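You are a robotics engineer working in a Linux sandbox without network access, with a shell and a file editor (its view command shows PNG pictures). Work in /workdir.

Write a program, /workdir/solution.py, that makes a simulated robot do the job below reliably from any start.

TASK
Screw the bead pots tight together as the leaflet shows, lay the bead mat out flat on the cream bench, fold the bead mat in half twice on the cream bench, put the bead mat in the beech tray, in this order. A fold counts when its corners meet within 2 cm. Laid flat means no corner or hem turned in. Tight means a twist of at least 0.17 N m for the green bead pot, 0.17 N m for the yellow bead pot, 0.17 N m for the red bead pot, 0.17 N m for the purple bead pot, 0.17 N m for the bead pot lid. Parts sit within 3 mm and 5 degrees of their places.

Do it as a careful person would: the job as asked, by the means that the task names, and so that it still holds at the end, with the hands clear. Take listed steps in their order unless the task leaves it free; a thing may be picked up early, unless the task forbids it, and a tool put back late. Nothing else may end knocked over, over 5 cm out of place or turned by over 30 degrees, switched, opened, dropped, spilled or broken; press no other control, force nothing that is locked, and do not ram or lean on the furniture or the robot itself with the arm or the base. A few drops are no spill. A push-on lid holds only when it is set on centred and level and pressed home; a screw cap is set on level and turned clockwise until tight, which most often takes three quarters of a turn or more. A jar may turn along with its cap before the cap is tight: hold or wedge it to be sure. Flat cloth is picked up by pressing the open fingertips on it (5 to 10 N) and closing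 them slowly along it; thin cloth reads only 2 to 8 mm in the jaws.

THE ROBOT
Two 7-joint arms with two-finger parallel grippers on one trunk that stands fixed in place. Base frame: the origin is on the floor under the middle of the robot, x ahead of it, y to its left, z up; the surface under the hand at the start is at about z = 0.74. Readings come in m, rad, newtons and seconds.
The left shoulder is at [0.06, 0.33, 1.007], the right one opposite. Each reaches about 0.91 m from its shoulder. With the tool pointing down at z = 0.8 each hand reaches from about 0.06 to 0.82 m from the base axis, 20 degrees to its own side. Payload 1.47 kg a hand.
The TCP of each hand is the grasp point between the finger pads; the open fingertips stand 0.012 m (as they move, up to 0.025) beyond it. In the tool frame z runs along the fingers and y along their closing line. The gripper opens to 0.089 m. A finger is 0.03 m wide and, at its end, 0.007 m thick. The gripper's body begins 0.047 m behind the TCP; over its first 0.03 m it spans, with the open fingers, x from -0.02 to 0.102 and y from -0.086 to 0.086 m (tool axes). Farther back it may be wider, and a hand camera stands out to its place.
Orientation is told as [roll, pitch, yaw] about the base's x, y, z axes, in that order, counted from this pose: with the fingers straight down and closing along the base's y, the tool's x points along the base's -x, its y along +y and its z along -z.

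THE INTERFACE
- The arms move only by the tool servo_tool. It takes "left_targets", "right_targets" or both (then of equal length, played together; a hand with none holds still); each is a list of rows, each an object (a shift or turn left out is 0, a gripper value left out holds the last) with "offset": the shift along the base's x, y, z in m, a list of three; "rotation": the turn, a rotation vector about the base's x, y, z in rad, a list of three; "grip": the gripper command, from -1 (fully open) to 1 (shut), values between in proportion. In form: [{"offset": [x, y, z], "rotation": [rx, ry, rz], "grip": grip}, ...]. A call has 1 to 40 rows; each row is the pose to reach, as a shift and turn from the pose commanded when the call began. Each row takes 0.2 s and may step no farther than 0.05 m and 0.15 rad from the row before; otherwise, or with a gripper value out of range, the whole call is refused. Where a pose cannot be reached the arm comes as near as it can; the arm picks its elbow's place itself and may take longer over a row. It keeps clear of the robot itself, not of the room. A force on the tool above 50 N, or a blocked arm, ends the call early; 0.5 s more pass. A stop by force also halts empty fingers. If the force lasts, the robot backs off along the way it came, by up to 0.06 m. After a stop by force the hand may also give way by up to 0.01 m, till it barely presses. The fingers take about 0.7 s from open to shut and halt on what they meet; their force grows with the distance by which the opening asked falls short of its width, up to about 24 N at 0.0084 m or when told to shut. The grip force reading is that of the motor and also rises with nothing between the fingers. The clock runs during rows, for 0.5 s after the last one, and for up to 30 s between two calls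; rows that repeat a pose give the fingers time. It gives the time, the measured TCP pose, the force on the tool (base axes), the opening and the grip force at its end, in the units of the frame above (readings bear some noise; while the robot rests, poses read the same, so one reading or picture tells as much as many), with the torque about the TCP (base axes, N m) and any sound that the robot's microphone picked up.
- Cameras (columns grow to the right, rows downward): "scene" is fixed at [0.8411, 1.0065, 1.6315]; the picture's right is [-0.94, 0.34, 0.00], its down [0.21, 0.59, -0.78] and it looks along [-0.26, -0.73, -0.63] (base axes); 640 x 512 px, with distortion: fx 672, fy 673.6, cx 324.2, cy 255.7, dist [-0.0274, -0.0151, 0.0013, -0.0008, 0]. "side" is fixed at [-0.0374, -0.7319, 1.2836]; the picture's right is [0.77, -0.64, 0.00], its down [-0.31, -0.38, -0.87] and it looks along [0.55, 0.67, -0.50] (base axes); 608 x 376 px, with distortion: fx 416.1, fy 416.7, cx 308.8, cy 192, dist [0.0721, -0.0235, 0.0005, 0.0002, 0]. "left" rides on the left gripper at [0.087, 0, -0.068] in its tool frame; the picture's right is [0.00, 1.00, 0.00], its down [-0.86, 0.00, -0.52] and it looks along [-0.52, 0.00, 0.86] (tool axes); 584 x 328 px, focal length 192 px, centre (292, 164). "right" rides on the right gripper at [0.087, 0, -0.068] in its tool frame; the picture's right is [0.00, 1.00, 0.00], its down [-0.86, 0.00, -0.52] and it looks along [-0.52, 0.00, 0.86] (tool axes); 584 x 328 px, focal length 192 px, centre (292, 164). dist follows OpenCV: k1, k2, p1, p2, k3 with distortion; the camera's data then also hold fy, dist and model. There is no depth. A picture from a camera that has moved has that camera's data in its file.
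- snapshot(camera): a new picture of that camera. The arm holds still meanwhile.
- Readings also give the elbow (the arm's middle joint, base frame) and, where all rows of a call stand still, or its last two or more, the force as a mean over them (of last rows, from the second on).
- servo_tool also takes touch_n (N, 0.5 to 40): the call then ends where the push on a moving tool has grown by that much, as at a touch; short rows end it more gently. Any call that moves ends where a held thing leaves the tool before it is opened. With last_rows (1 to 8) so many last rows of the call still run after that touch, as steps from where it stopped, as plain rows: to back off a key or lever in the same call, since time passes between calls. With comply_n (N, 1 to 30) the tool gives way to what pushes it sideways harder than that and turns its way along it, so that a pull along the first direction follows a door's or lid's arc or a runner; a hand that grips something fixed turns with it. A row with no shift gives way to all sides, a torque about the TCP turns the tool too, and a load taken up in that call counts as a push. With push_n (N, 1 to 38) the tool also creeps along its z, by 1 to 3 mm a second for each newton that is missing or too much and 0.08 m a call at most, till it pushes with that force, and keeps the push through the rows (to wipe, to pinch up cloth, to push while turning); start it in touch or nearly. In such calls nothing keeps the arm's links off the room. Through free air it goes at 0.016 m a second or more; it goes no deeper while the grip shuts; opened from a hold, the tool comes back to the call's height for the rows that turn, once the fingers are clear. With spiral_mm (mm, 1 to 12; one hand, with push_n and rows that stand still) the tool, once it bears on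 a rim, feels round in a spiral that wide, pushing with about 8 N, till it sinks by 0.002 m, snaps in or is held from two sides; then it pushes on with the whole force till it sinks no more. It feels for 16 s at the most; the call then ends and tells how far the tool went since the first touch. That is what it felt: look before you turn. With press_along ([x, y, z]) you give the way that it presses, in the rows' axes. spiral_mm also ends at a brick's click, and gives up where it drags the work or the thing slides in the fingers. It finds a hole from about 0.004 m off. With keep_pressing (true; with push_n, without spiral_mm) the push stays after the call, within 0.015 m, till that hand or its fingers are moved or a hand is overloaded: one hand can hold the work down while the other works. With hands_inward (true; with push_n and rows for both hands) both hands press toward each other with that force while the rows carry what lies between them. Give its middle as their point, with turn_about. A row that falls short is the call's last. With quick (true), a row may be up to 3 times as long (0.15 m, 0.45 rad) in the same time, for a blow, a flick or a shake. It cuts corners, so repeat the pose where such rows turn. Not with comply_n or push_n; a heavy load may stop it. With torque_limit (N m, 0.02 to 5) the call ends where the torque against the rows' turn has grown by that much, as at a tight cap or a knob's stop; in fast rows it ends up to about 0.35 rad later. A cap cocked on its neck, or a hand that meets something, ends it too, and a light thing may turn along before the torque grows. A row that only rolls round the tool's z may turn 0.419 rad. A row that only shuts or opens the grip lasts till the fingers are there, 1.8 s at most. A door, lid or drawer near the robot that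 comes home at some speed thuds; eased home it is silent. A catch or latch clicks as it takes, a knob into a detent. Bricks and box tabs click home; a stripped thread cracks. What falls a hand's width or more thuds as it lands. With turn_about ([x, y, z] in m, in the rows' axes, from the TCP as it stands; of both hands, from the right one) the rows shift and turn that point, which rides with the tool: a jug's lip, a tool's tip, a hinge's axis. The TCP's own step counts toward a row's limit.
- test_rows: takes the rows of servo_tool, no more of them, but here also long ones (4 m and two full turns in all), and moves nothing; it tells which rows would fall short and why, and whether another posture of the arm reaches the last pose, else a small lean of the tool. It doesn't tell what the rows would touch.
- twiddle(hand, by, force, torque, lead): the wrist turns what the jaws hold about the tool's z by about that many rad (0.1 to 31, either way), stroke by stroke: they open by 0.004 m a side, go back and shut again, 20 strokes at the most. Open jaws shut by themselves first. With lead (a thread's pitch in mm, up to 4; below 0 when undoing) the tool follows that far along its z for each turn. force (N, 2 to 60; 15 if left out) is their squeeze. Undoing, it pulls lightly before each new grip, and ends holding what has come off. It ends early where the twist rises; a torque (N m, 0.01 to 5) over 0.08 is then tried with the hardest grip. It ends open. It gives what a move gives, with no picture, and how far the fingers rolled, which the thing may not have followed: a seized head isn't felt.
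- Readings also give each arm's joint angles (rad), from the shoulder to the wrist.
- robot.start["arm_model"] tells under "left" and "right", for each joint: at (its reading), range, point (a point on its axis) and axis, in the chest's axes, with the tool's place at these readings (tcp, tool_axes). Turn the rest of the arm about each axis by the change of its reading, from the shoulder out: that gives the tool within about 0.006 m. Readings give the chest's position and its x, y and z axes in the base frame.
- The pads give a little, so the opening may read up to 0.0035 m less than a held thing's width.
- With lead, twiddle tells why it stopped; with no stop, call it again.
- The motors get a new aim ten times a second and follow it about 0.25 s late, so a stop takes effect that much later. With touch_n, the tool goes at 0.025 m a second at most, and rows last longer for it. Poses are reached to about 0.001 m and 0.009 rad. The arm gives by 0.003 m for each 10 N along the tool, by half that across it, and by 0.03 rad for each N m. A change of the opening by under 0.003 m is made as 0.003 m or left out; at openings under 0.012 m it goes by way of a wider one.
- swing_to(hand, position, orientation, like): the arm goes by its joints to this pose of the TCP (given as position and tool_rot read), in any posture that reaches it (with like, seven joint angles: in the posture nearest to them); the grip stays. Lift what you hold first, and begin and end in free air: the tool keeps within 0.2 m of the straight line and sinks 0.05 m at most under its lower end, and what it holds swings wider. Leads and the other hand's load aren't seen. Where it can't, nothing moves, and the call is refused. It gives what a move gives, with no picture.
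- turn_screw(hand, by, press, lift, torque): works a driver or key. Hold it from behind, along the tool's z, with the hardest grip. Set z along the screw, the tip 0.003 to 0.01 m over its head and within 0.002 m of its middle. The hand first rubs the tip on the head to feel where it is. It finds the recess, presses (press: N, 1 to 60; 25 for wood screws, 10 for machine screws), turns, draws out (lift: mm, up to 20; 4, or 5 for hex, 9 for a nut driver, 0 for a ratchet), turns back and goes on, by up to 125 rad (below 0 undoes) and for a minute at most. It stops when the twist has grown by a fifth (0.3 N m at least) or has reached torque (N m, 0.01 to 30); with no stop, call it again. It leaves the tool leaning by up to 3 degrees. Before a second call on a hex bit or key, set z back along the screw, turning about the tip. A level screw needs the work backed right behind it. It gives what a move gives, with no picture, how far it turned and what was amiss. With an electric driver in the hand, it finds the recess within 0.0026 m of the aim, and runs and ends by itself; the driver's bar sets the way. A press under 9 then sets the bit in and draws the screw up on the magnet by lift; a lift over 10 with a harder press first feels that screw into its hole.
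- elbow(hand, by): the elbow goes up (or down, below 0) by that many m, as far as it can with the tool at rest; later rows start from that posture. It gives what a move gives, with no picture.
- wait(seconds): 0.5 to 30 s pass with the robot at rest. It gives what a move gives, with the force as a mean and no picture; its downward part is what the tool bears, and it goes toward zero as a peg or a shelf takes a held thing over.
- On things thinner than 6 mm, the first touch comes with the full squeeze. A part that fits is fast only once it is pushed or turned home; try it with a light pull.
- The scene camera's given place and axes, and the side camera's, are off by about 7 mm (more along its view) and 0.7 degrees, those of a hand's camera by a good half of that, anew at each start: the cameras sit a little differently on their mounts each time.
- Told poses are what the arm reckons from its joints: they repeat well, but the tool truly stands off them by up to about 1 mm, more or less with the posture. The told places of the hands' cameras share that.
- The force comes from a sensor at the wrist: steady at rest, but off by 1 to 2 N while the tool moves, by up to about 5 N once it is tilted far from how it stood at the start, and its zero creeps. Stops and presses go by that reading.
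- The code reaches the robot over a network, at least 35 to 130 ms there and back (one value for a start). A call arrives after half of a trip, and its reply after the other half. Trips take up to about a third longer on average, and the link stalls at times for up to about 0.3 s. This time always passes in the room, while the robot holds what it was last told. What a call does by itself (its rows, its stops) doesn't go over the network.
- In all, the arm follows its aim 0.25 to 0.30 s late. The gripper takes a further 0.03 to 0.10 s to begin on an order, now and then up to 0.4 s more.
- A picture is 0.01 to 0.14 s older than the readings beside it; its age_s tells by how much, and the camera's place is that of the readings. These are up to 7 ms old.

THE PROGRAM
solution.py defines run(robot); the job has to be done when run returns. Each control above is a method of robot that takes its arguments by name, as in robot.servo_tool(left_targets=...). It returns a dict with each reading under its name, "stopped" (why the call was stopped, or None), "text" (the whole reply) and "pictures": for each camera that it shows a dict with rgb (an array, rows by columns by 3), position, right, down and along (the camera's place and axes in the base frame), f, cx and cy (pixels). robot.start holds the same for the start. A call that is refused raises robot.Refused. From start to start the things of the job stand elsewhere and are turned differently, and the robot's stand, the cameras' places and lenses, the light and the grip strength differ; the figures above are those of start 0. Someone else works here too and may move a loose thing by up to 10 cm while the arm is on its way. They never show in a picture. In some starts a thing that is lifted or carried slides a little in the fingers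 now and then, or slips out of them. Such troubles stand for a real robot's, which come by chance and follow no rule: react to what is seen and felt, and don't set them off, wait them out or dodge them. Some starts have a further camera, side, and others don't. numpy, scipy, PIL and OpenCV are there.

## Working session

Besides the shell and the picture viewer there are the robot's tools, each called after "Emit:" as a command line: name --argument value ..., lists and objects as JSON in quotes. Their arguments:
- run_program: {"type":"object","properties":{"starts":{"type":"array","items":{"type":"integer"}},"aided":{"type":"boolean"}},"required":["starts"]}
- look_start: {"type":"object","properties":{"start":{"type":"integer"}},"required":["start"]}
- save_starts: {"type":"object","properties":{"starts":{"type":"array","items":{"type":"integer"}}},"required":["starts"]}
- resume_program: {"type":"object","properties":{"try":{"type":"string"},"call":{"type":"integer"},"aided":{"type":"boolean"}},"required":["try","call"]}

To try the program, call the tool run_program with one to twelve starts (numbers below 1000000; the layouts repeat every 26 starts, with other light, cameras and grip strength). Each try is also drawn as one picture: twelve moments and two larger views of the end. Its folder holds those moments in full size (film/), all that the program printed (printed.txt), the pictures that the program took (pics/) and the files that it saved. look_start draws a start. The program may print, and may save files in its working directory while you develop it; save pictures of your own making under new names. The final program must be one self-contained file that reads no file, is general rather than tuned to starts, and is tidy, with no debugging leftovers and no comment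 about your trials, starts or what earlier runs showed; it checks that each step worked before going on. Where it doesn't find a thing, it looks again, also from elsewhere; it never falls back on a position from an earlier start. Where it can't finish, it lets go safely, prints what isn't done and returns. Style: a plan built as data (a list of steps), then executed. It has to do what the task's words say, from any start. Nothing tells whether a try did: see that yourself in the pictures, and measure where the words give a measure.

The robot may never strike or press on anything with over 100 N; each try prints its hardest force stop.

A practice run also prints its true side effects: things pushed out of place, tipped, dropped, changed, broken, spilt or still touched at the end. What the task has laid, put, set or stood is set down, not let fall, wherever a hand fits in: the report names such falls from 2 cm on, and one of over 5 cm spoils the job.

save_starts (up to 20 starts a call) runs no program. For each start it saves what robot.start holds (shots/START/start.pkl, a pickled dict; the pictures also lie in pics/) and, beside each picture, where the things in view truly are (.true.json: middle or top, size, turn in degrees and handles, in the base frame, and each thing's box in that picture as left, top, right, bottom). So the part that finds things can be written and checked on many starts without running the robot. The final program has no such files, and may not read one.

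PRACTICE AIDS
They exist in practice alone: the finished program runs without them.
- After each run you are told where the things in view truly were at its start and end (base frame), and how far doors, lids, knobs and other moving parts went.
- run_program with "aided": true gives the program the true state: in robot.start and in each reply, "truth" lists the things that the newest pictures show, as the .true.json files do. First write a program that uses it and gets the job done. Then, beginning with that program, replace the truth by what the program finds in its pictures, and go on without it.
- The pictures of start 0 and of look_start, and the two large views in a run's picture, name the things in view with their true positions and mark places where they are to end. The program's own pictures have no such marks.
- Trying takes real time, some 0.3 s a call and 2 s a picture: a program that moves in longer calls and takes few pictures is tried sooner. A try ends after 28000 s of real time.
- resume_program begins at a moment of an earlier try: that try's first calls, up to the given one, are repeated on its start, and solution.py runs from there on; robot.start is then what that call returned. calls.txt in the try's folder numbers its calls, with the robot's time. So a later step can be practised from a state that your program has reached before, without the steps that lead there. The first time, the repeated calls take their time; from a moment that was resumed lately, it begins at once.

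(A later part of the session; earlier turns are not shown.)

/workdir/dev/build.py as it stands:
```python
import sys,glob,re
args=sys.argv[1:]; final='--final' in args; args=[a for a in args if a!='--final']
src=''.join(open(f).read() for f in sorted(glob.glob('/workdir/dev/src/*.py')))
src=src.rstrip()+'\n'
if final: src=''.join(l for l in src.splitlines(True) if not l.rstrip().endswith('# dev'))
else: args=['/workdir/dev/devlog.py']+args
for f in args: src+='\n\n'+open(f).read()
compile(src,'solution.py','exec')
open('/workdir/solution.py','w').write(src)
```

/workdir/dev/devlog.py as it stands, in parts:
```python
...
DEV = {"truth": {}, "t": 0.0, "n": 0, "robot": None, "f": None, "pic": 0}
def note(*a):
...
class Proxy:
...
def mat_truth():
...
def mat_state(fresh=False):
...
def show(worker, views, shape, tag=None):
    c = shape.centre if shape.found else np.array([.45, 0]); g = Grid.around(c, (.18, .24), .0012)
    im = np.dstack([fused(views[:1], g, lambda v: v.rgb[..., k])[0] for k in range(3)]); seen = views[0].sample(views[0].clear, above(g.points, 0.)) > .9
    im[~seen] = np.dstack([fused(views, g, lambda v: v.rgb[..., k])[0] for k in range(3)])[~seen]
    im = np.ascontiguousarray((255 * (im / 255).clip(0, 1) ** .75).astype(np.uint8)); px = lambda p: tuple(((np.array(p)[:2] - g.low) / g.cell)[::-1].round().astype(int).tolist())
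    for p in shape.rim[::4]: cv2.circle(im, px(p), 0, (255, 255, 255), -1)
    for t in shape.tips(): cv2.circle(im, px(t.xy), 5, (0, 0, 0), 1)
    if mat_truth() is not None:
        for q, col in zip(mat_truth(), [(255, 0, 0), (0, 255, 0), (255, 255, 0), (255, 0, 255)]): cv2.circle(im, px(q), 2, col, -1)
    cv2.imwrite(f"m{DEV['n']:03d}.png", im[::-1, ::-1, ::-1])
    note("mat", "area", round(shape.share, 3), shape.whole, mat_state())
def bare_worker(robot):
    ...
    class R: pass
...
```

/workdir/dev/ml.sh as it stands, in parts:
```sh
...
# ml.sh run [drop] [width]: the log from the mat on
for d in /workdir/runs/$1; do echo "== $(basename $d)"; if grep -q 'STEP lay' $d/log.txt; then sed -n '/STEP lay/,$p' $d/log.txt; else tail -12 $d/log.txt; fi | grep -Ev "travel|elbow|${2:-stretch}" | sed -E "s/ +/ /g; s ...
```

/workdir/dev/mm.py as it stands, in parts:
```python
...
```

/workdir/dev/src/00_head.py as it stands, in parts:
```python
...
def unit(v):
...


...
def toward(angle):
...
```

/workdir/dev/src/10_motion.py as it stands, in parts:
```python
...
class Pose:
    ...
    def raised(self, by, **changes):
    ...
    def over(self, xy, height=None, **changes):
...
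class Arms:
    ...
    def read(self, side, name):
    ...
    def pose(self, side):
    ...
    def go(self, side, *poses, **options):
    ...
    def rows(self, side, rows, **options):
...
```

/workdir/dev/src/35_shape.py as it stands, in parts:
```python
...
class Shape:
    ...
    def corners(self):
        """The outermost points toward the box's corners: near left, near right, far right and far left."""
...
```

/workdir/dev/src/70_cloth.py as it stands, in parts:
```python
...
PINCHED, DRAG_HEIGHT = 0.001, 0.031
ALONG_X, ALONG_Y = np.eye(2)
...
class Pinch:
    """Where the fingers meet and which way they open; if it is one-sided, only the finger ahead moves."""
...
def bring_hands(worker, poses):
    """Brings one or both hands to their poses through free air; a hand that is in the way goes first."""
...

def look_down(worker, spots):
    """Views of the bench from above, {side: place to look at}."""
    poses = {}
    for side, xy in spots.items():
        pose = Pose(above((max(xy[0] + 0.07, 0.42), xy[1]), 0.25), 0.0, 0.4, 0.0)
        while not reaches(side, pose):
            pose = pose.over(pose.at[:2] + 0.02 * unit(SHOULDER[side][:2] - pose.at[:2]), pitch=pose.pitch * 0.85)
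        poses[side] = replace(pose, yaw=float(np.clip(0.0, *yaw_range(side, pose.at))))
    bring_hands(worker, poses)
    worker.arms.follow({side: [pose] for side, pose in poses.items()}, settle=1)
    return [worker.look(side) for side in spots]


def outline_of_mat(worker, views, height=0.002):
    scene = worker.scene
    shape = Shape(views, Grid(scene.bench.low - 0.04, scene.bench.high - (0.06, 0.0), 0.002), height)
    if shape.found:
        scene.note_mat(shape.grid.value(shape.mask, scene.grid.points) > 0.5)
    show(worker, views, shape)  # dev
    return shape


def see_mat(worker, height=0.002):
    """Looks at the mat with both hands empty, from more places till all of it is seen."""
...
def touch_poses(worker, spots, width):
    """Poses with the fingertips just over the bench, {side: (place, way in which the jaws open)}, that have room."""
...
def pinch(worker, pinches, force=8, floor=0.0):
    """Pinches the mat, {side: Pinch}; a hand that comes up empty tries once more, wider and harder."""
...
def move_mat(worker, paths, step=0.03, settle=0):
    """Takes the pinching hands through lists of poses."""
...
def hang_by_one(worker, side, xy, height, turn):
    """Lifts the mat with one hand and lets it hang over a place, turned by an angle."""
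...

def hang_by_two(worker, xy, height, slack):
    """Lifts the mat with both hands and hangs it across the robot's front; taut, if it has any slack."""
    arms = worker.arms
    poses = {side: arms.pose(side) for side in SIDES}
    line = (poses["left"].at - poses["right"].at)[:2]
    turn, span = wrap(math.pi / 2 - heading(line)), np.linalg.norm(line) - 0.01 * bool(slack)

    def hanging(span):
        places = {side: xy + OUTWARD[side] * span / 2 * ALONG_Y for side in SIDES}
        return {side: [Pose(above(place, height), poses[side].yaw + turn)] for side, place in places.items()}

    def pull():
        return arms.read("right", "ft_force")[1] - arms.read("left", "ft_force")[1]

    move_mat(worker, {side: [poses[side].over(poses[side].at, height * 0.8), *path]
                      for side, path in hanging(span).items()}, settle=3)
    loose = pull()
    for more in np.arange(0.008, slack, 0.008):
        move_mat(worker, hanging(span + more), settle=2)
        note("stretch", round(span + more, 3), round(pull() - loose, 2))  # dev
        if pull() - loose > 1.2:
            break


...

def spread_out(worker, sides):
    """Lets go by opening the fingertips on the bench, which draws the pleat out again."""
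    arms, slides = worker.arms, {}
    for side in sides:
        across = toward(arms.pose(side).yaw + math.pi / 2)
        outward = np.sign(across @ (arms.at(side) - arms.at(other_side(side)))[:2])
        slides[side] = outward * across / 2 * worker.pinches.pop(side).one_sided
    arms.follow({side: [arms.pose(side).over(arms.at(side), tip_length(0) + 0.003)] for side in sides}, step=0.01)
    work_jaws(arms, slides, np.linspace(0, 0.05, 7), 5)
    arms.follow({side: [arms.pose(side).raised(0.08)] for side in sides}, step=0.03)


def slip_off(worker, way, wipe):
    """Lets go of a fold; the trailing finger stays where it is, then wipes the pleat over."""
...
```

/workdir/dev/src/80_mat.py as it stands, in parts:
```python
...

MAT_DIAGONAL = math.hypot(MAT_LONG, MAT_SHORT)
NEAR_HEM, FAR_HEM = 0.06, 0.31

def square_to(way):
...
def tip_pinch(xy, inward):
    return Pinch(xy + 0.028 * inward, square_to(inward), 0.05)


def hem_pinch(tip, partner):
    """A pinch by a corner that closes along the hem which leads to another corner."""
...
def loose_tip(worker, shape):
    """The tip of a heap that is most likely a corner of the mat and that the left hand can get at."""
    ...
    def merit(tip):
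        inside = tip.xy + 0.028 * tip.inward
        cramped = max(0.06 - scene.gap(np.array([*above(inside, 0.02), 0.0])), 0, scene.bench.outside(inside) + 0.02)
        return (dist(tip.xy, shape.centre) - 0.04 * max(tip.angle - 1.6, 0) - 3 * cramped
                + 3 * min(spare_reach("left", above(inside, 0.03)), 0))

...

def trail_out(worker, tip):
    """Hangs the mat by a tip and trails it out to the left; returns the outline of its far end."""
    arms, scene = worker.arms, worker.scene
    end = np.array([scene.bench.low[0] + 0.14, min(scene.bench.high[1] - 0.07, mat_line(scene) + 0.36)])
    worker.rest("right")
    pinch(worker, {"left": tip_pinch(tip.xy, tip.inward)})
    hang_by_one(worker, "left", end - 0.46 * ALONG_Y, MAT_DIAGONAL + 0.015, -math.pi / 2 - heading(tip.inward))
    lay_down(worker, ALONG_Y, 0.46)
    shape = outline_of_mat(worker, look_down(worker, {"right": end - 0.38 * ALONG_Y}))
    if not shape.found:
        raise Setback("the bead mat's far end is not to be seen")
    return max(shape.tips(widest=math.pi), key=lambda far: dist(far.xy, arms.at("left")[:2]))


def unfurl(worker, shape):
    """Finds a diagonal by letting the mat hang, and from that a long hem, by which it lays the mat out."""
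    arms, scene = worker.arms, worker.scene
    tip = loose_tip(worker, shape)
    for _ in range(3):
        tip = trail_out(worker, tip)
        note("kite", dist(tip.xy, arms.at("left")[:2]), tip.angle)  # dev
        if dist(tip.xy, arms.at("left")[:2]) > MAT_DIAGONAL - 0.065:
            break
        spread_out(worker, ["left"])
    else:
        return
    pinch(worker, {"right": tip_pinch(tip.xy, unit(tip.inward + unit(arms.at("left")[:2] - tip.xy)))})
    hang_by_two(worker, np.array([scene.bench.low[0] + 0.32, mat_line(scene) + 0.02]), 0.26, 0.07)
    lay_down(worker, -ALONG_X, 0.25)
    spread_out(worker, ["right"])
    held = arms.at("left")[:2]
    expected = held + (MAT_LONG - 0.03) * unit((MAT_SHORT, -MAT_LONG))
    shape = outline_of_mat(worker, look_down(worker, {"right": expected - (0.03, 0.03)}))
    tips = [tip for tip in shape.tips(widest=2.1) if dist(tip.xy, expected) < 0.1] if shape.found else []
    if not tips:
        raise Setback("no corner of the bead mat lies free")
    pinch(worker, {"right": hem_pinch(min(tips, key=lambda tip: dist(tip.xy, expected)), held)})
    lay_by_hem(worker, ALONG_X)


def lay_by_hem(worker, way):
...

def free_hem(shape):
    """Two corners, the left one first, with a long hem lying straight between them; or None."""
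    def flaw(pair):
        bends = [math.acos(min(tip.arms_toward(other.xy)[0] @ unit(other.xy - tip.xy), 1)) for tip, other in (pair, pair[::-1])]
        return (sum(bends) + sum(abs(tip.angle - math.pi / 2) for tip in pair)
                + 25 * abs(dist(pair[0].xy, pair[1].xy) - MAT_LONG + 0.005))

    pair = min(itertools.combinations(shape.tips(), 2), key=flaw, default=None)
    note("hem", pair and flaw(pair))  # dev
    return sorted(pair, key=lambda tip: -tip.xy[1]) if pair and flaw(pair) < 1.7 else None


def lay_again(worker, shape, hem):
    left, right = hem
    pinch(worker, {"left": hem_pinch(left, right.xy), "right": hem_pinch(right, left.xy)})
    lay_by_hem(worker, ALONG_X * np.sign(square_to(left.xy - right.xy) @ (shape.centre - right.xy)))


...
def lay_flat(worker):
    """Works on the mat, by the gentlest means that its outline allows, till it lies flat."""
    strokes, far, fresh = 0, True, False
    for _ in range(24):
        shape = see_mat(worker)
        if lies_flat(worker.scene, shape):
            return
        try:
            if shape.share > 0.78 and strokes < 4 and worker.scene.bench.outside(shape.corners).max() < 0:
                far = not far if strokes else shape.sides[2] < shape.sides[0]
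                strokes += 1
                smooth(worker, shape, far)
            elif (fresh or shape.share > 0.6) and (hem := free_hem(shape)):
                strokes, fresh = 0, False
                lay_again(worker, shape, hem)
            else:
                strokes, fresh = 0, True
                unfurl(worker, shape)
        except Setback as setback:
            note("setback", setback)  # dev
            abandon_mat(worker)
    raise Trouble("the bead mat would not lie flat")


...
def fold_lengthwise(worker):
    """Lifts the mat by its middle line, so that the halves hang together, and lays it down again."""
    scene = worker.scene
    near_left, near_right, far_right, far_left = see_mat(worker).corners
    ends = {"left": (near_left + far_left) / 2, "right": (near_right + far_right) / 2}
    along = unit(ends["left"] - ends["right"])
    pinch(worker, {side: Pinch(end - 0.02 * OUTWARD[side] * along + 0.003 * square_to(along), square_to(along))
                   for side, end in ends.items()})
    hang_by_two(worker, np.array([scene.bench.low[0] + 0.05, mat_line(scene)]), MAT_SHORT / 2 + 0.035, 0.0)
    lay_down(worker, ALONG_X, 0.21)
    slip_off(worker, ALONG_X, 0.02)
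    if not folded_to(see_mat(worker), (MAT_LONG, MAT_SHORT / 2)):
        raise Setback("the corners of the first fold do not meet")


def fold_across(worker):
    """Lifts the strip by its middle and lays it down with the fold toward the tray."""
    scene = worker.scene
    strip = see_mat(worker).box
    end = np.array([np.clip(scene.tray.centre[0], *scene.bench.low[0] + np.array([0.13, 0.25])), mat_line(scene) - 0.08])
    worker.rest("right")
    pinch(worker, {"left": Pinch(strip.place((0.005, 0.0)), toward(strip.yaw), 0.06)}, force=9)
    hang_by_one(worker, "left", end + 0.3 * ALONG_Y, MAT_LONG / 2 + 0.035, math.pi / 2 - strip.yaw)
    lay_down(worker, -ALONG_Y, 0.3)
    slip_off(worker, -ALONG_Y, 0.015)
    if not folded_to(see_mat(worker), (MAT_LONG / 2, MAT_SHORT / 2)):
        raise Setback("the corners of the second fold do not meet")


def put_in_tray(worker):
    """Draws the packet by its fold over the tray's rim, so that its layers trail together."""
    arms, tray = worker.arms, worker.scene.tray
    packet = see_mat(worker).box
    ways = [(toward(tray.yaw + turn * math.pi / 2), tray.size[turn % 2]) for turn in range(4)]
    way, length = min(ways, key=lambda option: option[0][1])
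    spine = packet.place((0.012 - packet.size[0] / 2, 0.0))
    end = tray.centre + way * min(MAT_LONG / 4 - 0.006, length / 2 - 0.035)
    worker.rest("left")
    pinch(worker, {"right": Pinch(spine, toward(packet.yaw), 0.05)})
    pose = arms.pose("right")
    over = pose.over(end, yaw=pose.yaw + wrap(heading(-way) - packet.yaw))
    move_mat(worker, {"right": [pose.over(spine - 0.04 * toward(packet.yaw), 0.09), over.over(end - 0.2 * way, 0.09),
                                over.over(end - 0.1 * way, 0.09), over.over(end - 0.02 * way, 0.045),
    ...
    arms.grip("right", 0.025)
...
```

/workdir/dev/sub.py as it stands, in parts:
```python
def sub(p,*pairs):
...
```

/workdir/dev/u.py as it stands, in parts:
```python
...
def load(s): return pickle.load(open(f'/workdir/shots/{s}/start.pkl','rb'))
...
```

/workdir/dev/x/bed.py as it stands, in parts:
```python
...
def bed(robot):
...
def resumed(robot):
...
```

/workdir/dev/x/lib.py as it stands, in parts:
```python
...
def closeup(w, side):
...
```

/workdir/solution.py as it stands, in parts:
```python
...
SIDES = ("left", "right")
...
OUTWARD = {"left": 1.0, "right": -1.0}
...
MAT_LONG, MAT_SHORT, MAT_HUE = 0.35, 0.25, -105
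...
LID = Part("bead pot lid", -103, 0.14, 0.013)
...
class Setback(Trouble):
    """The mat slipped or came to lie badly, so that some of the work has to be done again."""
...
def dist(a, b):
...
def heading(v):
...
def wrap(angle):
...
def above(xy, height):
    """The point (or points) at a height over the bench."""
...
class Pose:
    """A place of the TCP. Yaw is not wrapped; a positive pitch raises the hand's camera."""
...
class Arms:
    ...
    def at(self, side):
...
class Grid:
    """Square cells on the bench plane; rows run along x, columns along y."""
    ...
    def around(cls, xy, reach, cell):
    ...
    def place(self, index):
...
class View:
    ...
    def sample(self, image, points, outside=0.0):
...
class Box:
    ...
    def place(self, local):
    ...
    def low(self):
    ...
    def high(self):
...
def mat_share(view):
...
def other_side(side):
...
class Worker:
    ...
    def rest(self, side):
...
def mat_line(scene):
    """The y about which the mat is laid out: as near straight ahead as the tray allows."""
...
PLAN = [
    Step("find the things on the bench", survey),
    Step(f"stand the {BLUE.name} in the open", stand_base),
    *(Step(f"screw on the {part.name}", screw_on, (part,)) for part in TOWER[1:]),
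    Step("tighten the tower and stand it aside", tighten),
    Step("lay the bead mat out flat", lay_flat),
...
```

```bash
cd /workdir/dev; cat > x/a4.py <<'E'
def MAIN(robot):
    w = resumed(robot); a = w.arms
    sh = see_mat(w); c = mat_truth()[:, :2]; k = sh.corners[1]; out = unit(unit(sh.corners[1] - sh.corners[0]) + unit(sh.corners[1] - sh.corners[2]))
    note(k, out)
    P = touch_poses(w, {"right": (k - .045 * out, out)}, 0.0)["right"]
    look = P.over(k - .02 * toward(P.yaw), .07)
    bring_hands(w, {"right": P.raised(.07)}); a.go("right", look, settle=1); closeup(w, "right")
    a.go("right", P.raised(.04), P.raised(-.0005), step=.02, settle=1); note(a.pose("right").height, a.read("right", "ft_force"))
    a.go("right", P.raised(-.0005).over(k + .01 * out), step=.008, settle=1); closeup(w, "right")
    a.go("right", a.pose("right").raised(.04), look, settle=1); closeup(w, "right")
    a.go("right", P.raised(.04).over(k - .03 * out), P.over(k - .03 * out).raised(-.0005), step=.02, settle=1)
    a.go("right", P.raised(-.0005).over(k + .0 * out), step=.008, settle=1)
    a.rows("right", [{}] * 30, push_n=10); closeup(w, "right")
    a.go("right", a.pose("right").raised(.04), look, settle=1); closeup(w, "right")
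E
python3 build.py x/lib.py x/bed.py x/a4.py
```

```text
(no output)
```

Emit:
resume_program --try "032_start15" --call 451 --aided true

```text
start 15: the program ran to its end; ended at 809 s after 24 calls; force stops 0; side effects: none; picture: runs/038_start15/film.png
truly, at the start (base frame, m): blue bead pot middle [0.542, -0.026, 0.756], turned -179.0 degrees; green bead pot middle [0.636, -0.107, 0.756], turned -73.0 degrees; yellow bead pot middle [0.798, 0.121, 0.756], turned -145.0 degrees; red bead pot middle [0.654, -0.207, 0.756], turned 9.0 degrees; purple bead pot middle [0.486, -0.163, 0.756], turned 8.0 degrees; bead pot lid middle [0.634, 0.022, 0.747], turned 30.0 degrees; bead mat middle [0.401, 0.074, 0.757], its own corners [[0.448, 0.207, 0.742], [0.446, 0.084, 0.751], [0.407, 0.013, 0.773], [0.441, 0.109, 0.794]], 26% lying open; cream bench top [0.637, -0.19, 0.74], turned -90.0 degrees; beech tray top [0.596, -0.551, 0.745], turned -111.0 degrees
truly, at the end (base frame, m): blue bead pot middle [0.721, 0.361, 0.756], turned 53.0 degrees; green bead pot middle [0.721, 0.361, 0.782], turned -113.0 degrees; yellow bead pot middle [0.721, 0.361, 0.808], turned 89.0 degrees; red bead pot middle [0.721, 0.361, 0.834], turned -81.0 degrees; purple bead pot middle [0.721, 0.361, 0.86], turned -79.0 degrees; bead pot lid middle [0.721, 0.361, 0.877], turned -57.0 degrees; bead mat middle [0.456, 0.097, 0.751], its own corners [[0.445, 0.144, 0.754], [0.399, -0.056, 0.741], [0.459, 0.098, 0.741], [0.651, 0.131, 0.741]], 40% lying open; cream bench top [0.637, -0.19, 0.74], turned -90.0 degrees; beech tray top [0.596, -0.551, 0.745], turned -111.0 degrees
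```

```bash
cd /workdir/dev; sed -E "s/ +/ /g; s/d01,23,03,12,02,13 //; s/, /,/g" ../runs/038*/log.txt | grep -Ev 'travel|elbow' | cut -c1-170; rm -f ../view/s.png; python3 mm.py 3 1 038
```

```text
[8 786s] mat area 0.363 True open 0.39 top 35 [195,194,210,163,38,277] [[446,144,12],[464,-50,1],[465,113,1],[656,149,1]]
[8 786s] [ 0.393 -0.014] [-1. -0.0023]
[11 791s] closeup open 0.39 top 35 [195,194,210,163,38,277] [[446,144,12],[464,-50,1],[465,113,1],[656,149,1]]
[12 793s] 0.0277 [ 1. 0.2 -0.2]
[14 795s] closeup open 0.4 top 35 [206,194,207,165,49,307] [[445,144,14],[409,-58,1],[460,99,1],[651,131,1]]
[16 797s] closeup open 0.4 top 36 [206,194,207,165,49,307] [[445,144,14],[409,-58,1],[460,99,1],[651,131,1]]
[20 807s] closeup open 0.4 top 35 [204,195,207,164,50,312] [[445,144,14],[401,-55,1],[459,98,1],[651,131,1]]
[22 809s] closeup open 0.4 top 35 [206,195,207,165,50,314] [[445,144,14],[399,-56,1],[459,98,1],[651,131,1]]
[24 809s] END B[721,361,16]/0 26:166 26:158 26:170 26:358 17:338 top[0,0]/0 cpu 1.6667
```

View /workdir/view/s.png

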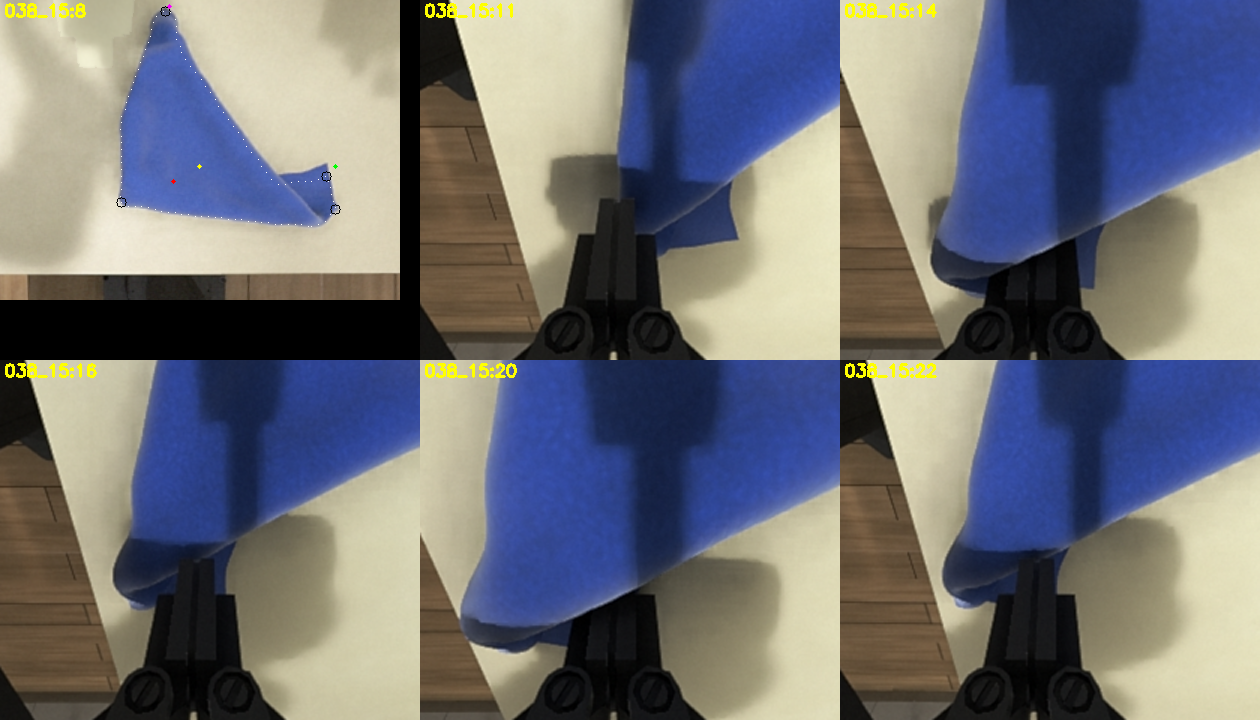

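```bash
cd /workdir/dev; python3 - <<'E'
import pickle, numpy as np, json
from scipy.spatial.transform import Rotation as R
from scipy.optimize import least_squares
np.set_printoptions(precision=3,suppress=True)
s=pickle.load(open('../shots/0/start.pkl','rb')); m=s['arm_model']['left']; print(m.keys())
J=m['joints']
for j in J: print(j['range'], np.round(j['point'],3))
def fk(q):
    p=np.array(m['tcp'],float); A=np.array(m['tool_axes'],float).T
    for j,qq in list(zip(J,q))[::-1]:
        r=R.from_rotvec(np.array(j['axis'])*(qq-j['at'])).as_matrix(); p=r@(p-j['point'])+j['point']; A=r@A
    return p+[0,0,1.007],A
lo=[j['range'][0]+.03 for j in J]; hi=[j['range'][1]-.03 for j in J]; q0=np.array([j['at'] for j in J])
print(fk(q0)[1][:,2])
for z in (.80,.84,.95,1.03):
  row=[]
  for x,y in ((.19,.13),(.19,.2),(.19,.3),(.19,.4),(.24,.2),(.24,.3),(.29,.33)):
    f=lambda q: np.r_[fk(q)[0]-[x,y,z], .2*(fk(q)[1][:,2]-[0,0,-1]), .0005*(q-q0)]
    r=least_squares(f,q0,bounds=(lo,hi)); row.append(f"{np.linalg.norm(r.fun[:6])*1000:.0f}/{r.x[3]:.2f},{r.x[5]:.2f}")
  print(z,row)
import glob
out=[]
for k in range(26):
    T=json.load(open(f'../shots/{k}/pics/000_scene.true.json'))
    T=T['things'] if isinstance(T,dict) and 'things' in T else T
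    if k==0: print(type(T), list(T)[:3] if isinstance(T,dict) else '')
    b=[t for t in T if 'bench' in t['name'] and 'top' in t][0]['top']; out.append((k,round(b[0]-.3,3),b[1]))
print(out)
E
```

```text
dict_keys(['at', 'range', 'point', 'axis', 'slides', 'tcp', 'tool_axes'])Traceback (most recent call last):
  File "<stdin>", line 6, in <module>
KeyError: 'joints'
```

```bash
cd /workdir/dev; python3 - <<'E'
import pickle, numpy as np, json
from scipy.spatial.transform import Rotation as R
from scipy.optimize import least_squares
np.set_printoptions(precision=3,suppress=True)
s=pickle.load(open('../shots/0/start.pkl','rb')); m=s['arm_model']['left']
J=[{k:np.array(m[k][i]) for k in ('at','range','point','axis')} for i in range(7)]
print([j['range'].round(2).tolist() for j in J])
def fk(q):
    p=np.array(m['tcp'],float); A=np.array(m['tool_axes'],float).T
    for j,qq in list(zip(J,q))[::-1]:
        r=R.from_rotvec(np.array(j['axis'])*(qq-j['at'])).as_matrix(); p=r@(p-j['point'])+j['point']; A=r@A
    return p+[0,0,1.007],A
lo=[j['range'][0]+.03 for j in J]; hi=[j['range'][1]-.03 for j in J]; q0=np.array([j['at'] for j in J])
print(fk(q0)[0], fk(q0)[1][:,2])
for z in (.80,.84,.95,1.03):
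  row=[]
  for x,y in ((.19,.13),(.19,.2),(.19,.3),(.19,.4),(.24,.2),(.24,.3),(.29,.33)):
    f=lambda q: np.r_[fk(q)[0]-[x,y,z], .2*(fk(q)[1][:,2]-[0,0,-1]), .0005*(q-q0)]
    r=least_squares(f,q0,bounds=(lo,hi)); row.append(f"{np.linalg.norm(r.fun[:6])*1000:.0f}/{r.x[3]:.2f},{r.x[5]:.2f}")
  print(z,row)
out=[]
for k in range(26):
    T=json.load(open(f'../shots/{k}/pics/000_scene.true.json'))
    if isinstance(T,dict): T=[v for v in T.values() if isinstance(v,list) and v and isinstance(v[0],dict)][0]
    b=[t for t in T if 'bench' in t['name'] and 'top' in t][0]['top']; out.append(f"{k}:{b[0]-.3:.2f},{b[1]:.2f}")
print(*out)
E
```

```text
[[-3.05, 3.05], [-2.02, 2.06], [-3.05, 3.05], [-0.05, 3.16], [-3.05, 3.05], [-1.66, 3.11], [-3.05, 3.05]]
[0.443 0.224 0.988] [-0.001  0.    -1.   ]
0.8 ['0/3.01,0.68', '0/3.13,1.34', '22/3.13,2.06', '14/3.13,2.04', '0/3.05,0.78', '0/3.13,1.41', '0/3.01,0.86']
0.84 ['0/2.97,0.90', '0/3.13,1.15', '9/3.13,2.02', '1/3.13,2.00', '0/3.01,1.00', '0/3.12,1.24', '0/2.97,1.07']
0.95 ['0/2.75,1.31', '0/2.85,1.50', '0/2.91,1.77', '0/2.87,1.84', '0/2.78,1.40', '0/2.84,1.59', '0/2.74,1.47']
1.03 ['0/2.53,1.51', '0/2.61,1.67', '0/2.65,1.88', '0/2.61,1.97', '0/2.55,1.59', '0/2.60,1.75', '0/2.52,1.66']
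0:0.34,-0.04 1:0.39,-0.14 2:0.39,-0.09 3:0.39,-0.19 4:0.39,-0.04 5:0.39,-0.04 6:0.29,-0.04 7:0.24,-0.19 8:0.29,-0.04 9:0.24,-0.19 10:0.34,-0.09 11:0.29,-0.04 12:0.39,-0.04 13:0.39,-0.14 14:0.29,-0.04 15:0.34,-0.19 16:0.34,-0.09 17:0.29,-0.14 18:0.24,0.41 19:0.29,-0.04 20:0.29,-0.14 21:0.24,-0.19 22:0.24,-0.09 23:0.39,-0.04 24:0.29,-0.04 25:0.29,-0.09
```

```bash
cd /workdir/dev; cat src/20_view.py | sed -n '1,105p'; grep -n "def mat_share" -A10 src/30_find.py; cat sub.py
```

```text
# ---------------------------------------------------------------- pictures

class Grid:
    """Square cells on the bench plane; rows run along x, columns along y."""

    def __init__(self, low, high, cell):
        self.low, self.cell = np.asarray(low, float), cell
        self.xs, self.ys = (np.arange(a, b, cell) for a, b in zip(low, high))
        self.points = np.stack(np.meshgrid(self.xs, self.ys, indexing="ij"), -1)

    @classmethod
    def around(cls, xy, reach, cell):
        return cls(np.asarray(xy)[:2] - reach, np.asarray(xy)[:2] + reach, cell)

    def place(self, index):
        return self.low + np.asarray(index) * self.cell

    def best(self, values):
        index = np.unravel_index(np.argmax(values), values.shape)
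        return self.place(index), float(values[index])

    def value(self, values, xy):
        index = np.moveaxis((np.asarray(xy) - self.low) / self.cell, -1, 0)
        return ndimage.map_coordinates(values.astype(np.float32), index, order=1)

    def ring_mean(self, values, inner, outer):
        span = np.arange(-round(outer / self.cell), round(outer / self.cell) + 1) * self.cell
        radius = np.hypot(*np.meshgrid(span, span))
        kernel = ((radius >= inner) & (radius <= outer)).astype(np.float32)
        return cv2.filter2D(values.astype(np.float32), -1, kernel / kernel.sum())


class Camera:
    """A hand's camera: its lens, and what is learnt of how it sits on its mount and shows the bench."""

    def __init__(self, picture):
        self.focal = np.array([picture["f"], picture.get("fy", picture["f"])], float)
        self.centre = np.array([picture["cx"], picture["cy"]], float)
        self.lens = picture.get("dist")
        self.mount = np.zeros(6)
        self.bench_chroma = None

    def pixels(self, local, mount):
        """Where points, given in the camera's told axes, show in its picture."""
        seen = (local - mount[:3]) @ Rotation.from_rotvec(mount[3:]).as_matrix()
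        flat = seen[..., :2] / np.maximum(seen[..., 2:], 1e-3)
        if self.lens is not None:
            k1, k2, p1, p2, k3 = self.lens
            flat = np.clip(flat, -2.0, 2.0)
            square = (flat ** 2).sum(-1, keepdims=True)
            flat = (flat * (1 + square * (k1 + square * (k2 + square * k3)))
                    + 2 * flat * (flat @ (p2, p1))[..., None] + square * (p2, p1))
        return self.centre + self.focal * flat


class View:
    """A picture, with its colours told against those of the bench."""

    def __init__(self, picture, camera):
        self.camera = camera
        self.origin = np.array(picture["position"], float)
        self.frame = np.array([picture[axis] for axis in ("right", "down", "along")], float)
        self.rgb = np.asarray(picture["rgb"], np.float32)
        red, green, blue = np.moveaxis(np.log(self.rgb + 8), -1, 0)
        self.light = (red + green + blue) / 3
        self.chroma = (red - green) / math.sqrt(2) + 1j * (red + green - 2 * blue) / math.sqrt(6)
        self.take_out_bench()
        self.clear = self.not_fingers()

    def take_out_bench(self):
        if self.camera.bench_chroma is None:
            patch = above(Grid.around(self.origin[:2] + (0.17, 0.0), (0.13, 0.35), 0.005).points, 0.0)
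            bright = self.sample(self.light, patch, np.nan)
            bright = bright > np.nanpercentile(bright, 45)
            self.camera.bench_chroma = complex(*(np.median(self.sample(part, patch)[bright])
                                                 for part in (self.chroma.real, self.chroma.imag)))
        self.chroma -= self.camera.bench_chroma
        bench = (np.abs(self.chroma) < 0.06) & (self.light > np.percentile(self.light, 30))
        self.light -= np.median(self.light[bench]) if bench.sum() > 500 else np.percentile(self.light, 90)

    def not_fingers(self):
        chroma = self.smooth_chroma(1.5)
        dark = (self.light < -1.15) & ((chroma * toward_hue(MAT_HUE)).real < 0.33) & (np.abs(chroma) < 0.45)
        labels = ndimage.label(cv2.morphologyEx(dark.astype(np.uint8), cv2.MORPH_OPEN, np.ones((5, 5), np.uint8)))[0]
        fingers = np.isin(labels, labels[-45:]) & (labels > 0)
        return 1.0 - cv2.dilate(fingers.astype(np.uint8), np.ones((5, 5), np.uint8)).astype(np.float32)

    def smooth_chroma(self, blur):
        real, imaginary = (cv2.GaussianBlur(part, (0, 0), blur) for part in (self.chroma.real, self.chroma.imag))
        return real + 1j * imaginary

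    def hide(self, corners):
        """Leaves out what a solid with these corners covers."""
        points = np.concatenate([np.linspace(a, b, 12) for a in corners for b in corners])
        points = points[(points - self.origin) @ self.frame[2] > 0.02]
        if len(points) > 2:
            cv2.fillConvexPoly(self.clear, cv2.convexHull(self.pixels(points).round().astype(np.int32)), 0.0)

    def pixels(self, points):
        return self.camera.pixels((points - self.origin) @ self.frame.T, self.camera.mount)

    @staticmethod
    def at_pixels(image, pixels, outside=0.0):
        table = pixels.reshape(-1, pixels.shape[-2], 2).astype(np.float32)
        values = cv2.remap(np.ascontiguousarray(image, np.float32), np.clip(table, -9, 9999), None,
93:def mat_share(view):
94-    return view.tint(MAT_HUE, 0.5)
95-
96-
97-def levels(stack, foot=0.0):
98-    """The parts of a stack with the heights of their feet, the topmost first."""
99-    return [(part, foot + POT_PITCH * level) for level, part in enumerate(stack)][::-1]
100-
101-
102-def top_response(view, part, grid, foot):
103-    """How much each cell looks like the middle of a part's top, and whether the view shows the cell."""
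def sub(p,*pairs):
    p='/workdir/dev/src/'+p; s=open(p).read()
    for a,b in pairs:
        assert s.count(a)==1,(p,a,s.count(a))
        s=s.replace(a,b)
    open(p,'w').write(s)
def between(p,a,b,new):
    p='/workdir/dev/src/'+p; s=open(p).read(); i=s.index(a); j=s.index(b,i) if b else len(s)
    open(p,'w').write(s[:i]+new+s[j:])
```

```bash
cd /workdir/dev; python3 - <<'E'
from sub import *
between('70_cloth.py','def hang_by_two','def spread_out','''def hang_by_two(worker, length, longest=0.0, tension=1.2):
    """Lifts the mat with both hands, hangs it before the bench's edge and draws it taut; returns the span."""
    arms, scene = worker.arms, worker.scene
    poses = {side: arms.pose(side) for side in SIDES}
    line = (poses["left"].at - poses["right"].at)[:2]
    turn, span = wrap(math.pi / 2 - heading(line)), np.linalg.norm(line) - 0.012 * bool(longest)
    middle, height = np.array([scene.bench.low[0] - 0.045, mat_line(scene)]), length + 0.05

    def hanging():
        return {side: [Pose(above(middle + OUTWARD[side] * span / 2 * ALONG_Y, height), poses[side].yaw + turn)]
                for side in SIDES}

    def pull():
        return arms.read("right", "ft_force")[1] - arms.read("left", "ft_force")[1]

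    move_mat(worker, {side: [poses[side].over(poses[side].at, height * 0.9), *path]
                      for side, path in hanging().items()}, settle=3)
    loose, pulls = pull(), []
    while span < longest and pull() - loose < tension:
        span += 0.005 * tension
        move_mat(worker, hanging(), settle=2)
        pulls.append(round(float(pull() - loose), 1))  # dev
    note("span", span, pulls[-5:], len(pulls))  # dev
    return span


def draw_on(worker, length, depth):
    """Draws the hanging mat over the bench's edge, which wipes its lower hem back, and so far onto the bench."""
    edge, poses = worker.scene.bench.low[0], {side: worker.arms.pose(side) for side in SIDES}
    stations = ((-0.045, length - 0.025), (length - 0.06, DRAG_HEIGHT + 0.012), (depth, DRAG_HEIGHT))
    note("hung", mat_state(True))  # dev
    move_mat(worker, {side: [pose.over((edge + ahead, pose.at[1]), height) for ahead, height in stations]
                      for side, pose in poses.items()}, step=0.022, settle=1)
    worker.scene.mat_at = np.array([edge + depth - length / 2, mat_line(worker.scene)])
    note("laid", mat_state(True))  # dev


def lay_down(worker, side, way, run):
    """Lowers the mat that hangs from one hand while moving along a way, so that it trails behind."""
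    pose = worker.arms.pose(side)
    stations = ((0.0, pose.height - 0.015), (0.12, pose.height - 0.055), (run - 0.04, DRAG_HEIGHT + 0.008), (run, DRAG_HEIGHT))
    note("hung", mat_state(True))  # dev
    move_mat(worker, {side: [pose.over(pose.at[:2] + way * ahead, height) for ahead, height in stations]},
             step=0.025, settle=1)
    worker.scene.mat_at = pose.at[:2] + way * (run - pose.height / 2)
    note("laid", mat_state(True))  # dev


''')
between('80_mat.py','def trail_out','def free_hem','''def trail_out(worker, tip):
    """Hangs the mat by a tip and trails it out to the left; returns the tip at its far end."""
    arms, scene = worker.arms, worker.scene
    end = np.array([scene.bench.low[0] + 0.14, min(scene.bench.high[1] - 0.07, mat_line(scene) + 0.36)])
    worker.rest("right")
    pinch(worker, {"left": tip_pinch(tip.xy, tip.inward)})
    hang_by_one(worker, "left", end - 0.52 * ALONG_Y, MAT_DIAGONAL + 0.005, -math.pi / 2 - heading(tip.inward))
    lay_down(worker, "left", ALONG_Y, 0.52)
    shape = outline_of_mat(worker, look_down(worker, {"right": end - 0.36 * ALONG_Y}))
    if not shape.found:
        raise Setback("the bead mat's far end is not to be seen")
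    return max(shape.tips(widest=math.pi), key=lambda far: dist(far.xy, arms.at("left")[:2]))


def hem_shows(view, start, way):
    """How clearly a thin dark line, that of a hem lying on the mat, runs from a place along a way."""
    along, aside = np.meshgrid(np.arange(0.008, 0.088, 0.001), np.arange(-0.012, 0.0121, 0.0006), indexing="ij")
    light = view.sample(view.light, above(start + along[..., None] * way + aside[..., None] * square_to(way), 0.003))
    dark = ndimage.gaussian_filter(light, (2, 1.6), order=(0, 2))[:, 5:-5]
    best = dark[0] - 0.002 * np.abs(np.arange(dark.shape[1]) - dark.shape[1] // 2)
    for row in dark[3::3]:
        best = ndimage.maximum_filter1d(best, 3) + row
    return float(best.max())


def upper_peak(worker, shape, ends):
    """Of a mat folded on its diagonal, the free corner that lies on top and the hand on its side."""
    peaks = {}
    for side in SIDES:
        outward = OUTWARD[side]
        expected = ends[other_side(side)] - outward * TIP_DEPTH * ALONG_Y + MAT_LONG * unit((-MAT_SHORT, outward * MAT_LONG))
        tips = [tip for tip in shape.tips(widest=2.0) if dist(tip.xy, expected) < 0.065]
        if tips:
            peaks[side] = min(tips, key=lambda tip: dist(tip.xy, expected))
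    if not peaks:
        raise Setback("no corner of the bead mat lies free")
    clearness = dict.fromkeys(peaks, 0.0)
    if len(peaks) == 2 and peaks["left"].xy[1] - peaks["right"].xy[1] > 0.04:
        between = shape.rim[(shape.rim[:, 1] < peaks["left"].xy[1]) & (shape.rim[:, 1] > peaks["right"].xy[1])
                            & (shape.rim[:, 0] < ends["left"][0] - 0.06)]
        notch = between[np.argmax(between[:, 0])]
        view, = look_down(worker, {"right": notch + (0.01, 0.0)}, 0.11)
        clearness = {side: hem_shows(view, notch, unit(notch - tip.xy)) for side, tip in peaks.items()}
        show_notch(view, notch, peaks, clearness)  # dev
    side = max(clearness, key=clearness.get)
    return side, peaks[side]


def unfurl(worker, shape):
    """Finds a diagonal by letting the mat hang, and from that a long hem, by which it lays the mat out."""
    arms = worker.arms
    tip = trail_out(worker, loose_tip(worker, shape))
    note("kite", dist(tip.xy, arms.at("left")[:2]), tip.angle)  # dev
    pinch(worker, {"right": tip_pinch(tip.xy, unit(tip.inward + unit(arms.at("left")[:2] - tip.xy)))})
    span = hang_by_two(worker, 0.21, MAT_DIAGONAL - 2 * TIP_DEPTH - 0.008, 2.0)
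    draw_on(worker, 0.21, 0.28)
    if span < 0.31:
        spread_out(worker, SIDES)
        return
    ends = {side: arms.at(side)[:2] for side in SIDES}
    spread_out(worker, ["right"])
    shape = outline_of_mat(worker, look_down(worker, {"right": worker.scene.mat_at - (0.04, 0.02)}))
    side, peak = upper_peak(worker, shape, ends)
    if side == "left":
        pinch(worker, {"right": Pinch(ends["right"], ALONG_X, 0.044)})
        spread_out(worker, ["left"])
        shape = outline_of_mat(worker, look_down(worker, {"left": peak.xy}))
        peak = min(shape.tips(widest=math.pi), key=lambda tip: dist(tip.xy, peak.xy))
    pinch(worker, {side: hem_pinch(peak, ends[other_side(side)])})
    lay_by_hem(worker)


def lay_by_hem(worker):
    """Lays the mat out by the long hem that the hands hold."""
    hang_by_two(worker, MAT_SHORT - 0.015, MAT_LONG - 0.06)
    draw_on(worker, MAT_SHORT - 0.015, 0.295)
    spread_out(worker, SIDES)


''')
sub('80_mat.py',('NEAR_HEM, FAR_HEM = 0.06, 0.31','TIP_DEPTH = 0.035'),('Pinch(xy + 0.028 * inward, square_to(inward), 0.05)','Pinch(xy + TIP_DEPTH * inward, square_to(inward), 0.044)'),
 ('inside = tip.xy + 0.028 * tip.inward','inside = tip.xy + TIP_DEPTH * tip.inward'),
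 ('lay_by_hem(worker, ALONG_X * np.sign(square_to(left.xy - right.xy) @ (shape.centre - right.xy)))','lay_by_hem(worker)'),
 ('def lay_again(worker, shape, hem)','def lay_again(worker, hem)'),('lay_again(worker, shape, hem)\n            else','lay_again(worker, hem)\n            else'),
 ('''    hang_by_two(worker, np.array([scene.bench.low[0] + 0.05, mat_line(scene)]), MAT_SHORT / 2 + 0.035, 0.0)
    lay_down(worker, ALONG_X, 0.21)
''','''    hang_by_two(worker, MAT_SHORT / 2 - 0.01)
    draw_on(worker, MAT_SHORT / 2 - 0.01, 0.24)
'''),('''    scene = worker.scene
    near_left, near''','''    near_left, near'''),
 ('''Pinch(strip.place((0.005, 0.0)), toward(strip.yaw), 0.06)}, force=9)''','''Pinch(strip.centre, toward(strip.yaw), FOLD2[0])}, force=FOLD2[1])'''),
 ('''end + 0.3 * ALONG_Y, MAT_LONG / 2 + 0.035''','''end + 0.34 * ALONG_Y, MAT_LONG / 2 + 0.04'''),
 ('lay_down(worker, -ALONG_Y, 0.3)','lay_down(worker, "left", -ALONG_Y, 0.34)'),('slip_off(worker, -ALONG_Y, 0.015)','slip_off(worker, -ALONG_Y, 0.0)'),
 ('Pinch(spine, toward(packet.yaw), 0.05)})','Pinch(spine, -toward(packet.yaw), 0.04, one_sided=True)}, force=4, floor=0.004)'),
 ('(0.012 - packet.size[0] / 2, 0.0)','(0.016 - packet.size[0] / 2, 0.0)'),
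 ('range(24)','range(ROUNDS)'),('MAT_DIAGONAL = ','FOLD2, ROUNDS = (0.04, 10), 24\nMAT_DIAGONAL = '))
sub('70_cloth.py',('def look_down(worker, spots):','def look_down(worker, spots, height=0.25):'),
 ('above((max(xy[0] + 0.07, 0.42), xy[1]), 0.25)','above((max(xy[0] + 0.07, 0.22 + 0.8 * height), xy[1]), height)'))
s=open('devlog.py').read()
s=s.replace('''    note("mat", "area"''','''    g = Grid.around(c, (.2, .3), .002); P = above(g.points, .002)
    np.savez_compressed(f"o{DEV['n']:03d}.npz", low=g.low, truth=mat_truth() if mat_truth() is not None else np.zeros((4, 3)), origins=[v.origin for v in views],
        maps=[np.where(v.sample(v.clear, P) > .99, np.clip(v.sample(mat_share(v), P), 0, 2) * 100, 255).astype(np.uint8) for v in views])
    note("mat", "area"''')
s+='''def show_notch(view, notch, peaks, clearness):
    g = Grid.around(notch + (.02, 0), (.09, .12), .0006); im = np.dstack([view.sample(view.rgb[..., k], above(g.points, .003)) for k in range(3)])
    np.savez_compressed(f"n{DEV['n']:03d}.npz", low=g.low, light=view.sample(view.light, above(g.points, .003)).astype(np.float16), notch=notch, peaks=[peaks[s].xy for s in SIDES])
    cv2.imwrite(f"m{DEV['n']:03d}.png", (255 * (im / 255).clip(0, 1) ** .6).astype(np.uint8)[::-1, ::-1, ::-1]); note("notch", {s: round(v, 3) for s, v in clearness.items()})
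'''
open('devlog.py','w').write(s)
E
cat > x/b1.py <<'E'
def MAIN(robot):
    global FOLD2, ROUNDS
    w = bed(robot); ROUNDS = 11
    k = int(abs(DEV["truth"][LID.name]["yaw"])) % 4
    FOLD2 = [(.04, 8), (.04, 16), (.06, 16), (.035, 12)][k]; note("FOLD2", FOLD2)
    for step in PLAN[[s.action for s in PLAN].index(lay_flat):]:
        note("STEP", step.words); step.action(w, *step.arguments)
E
python3 build.py x/lib.py x/bed.py x/b1.py; python3 -m pyflakes ../solution.py 2>&1 | head
```

```text
python3.13: No module named pyflakes
```

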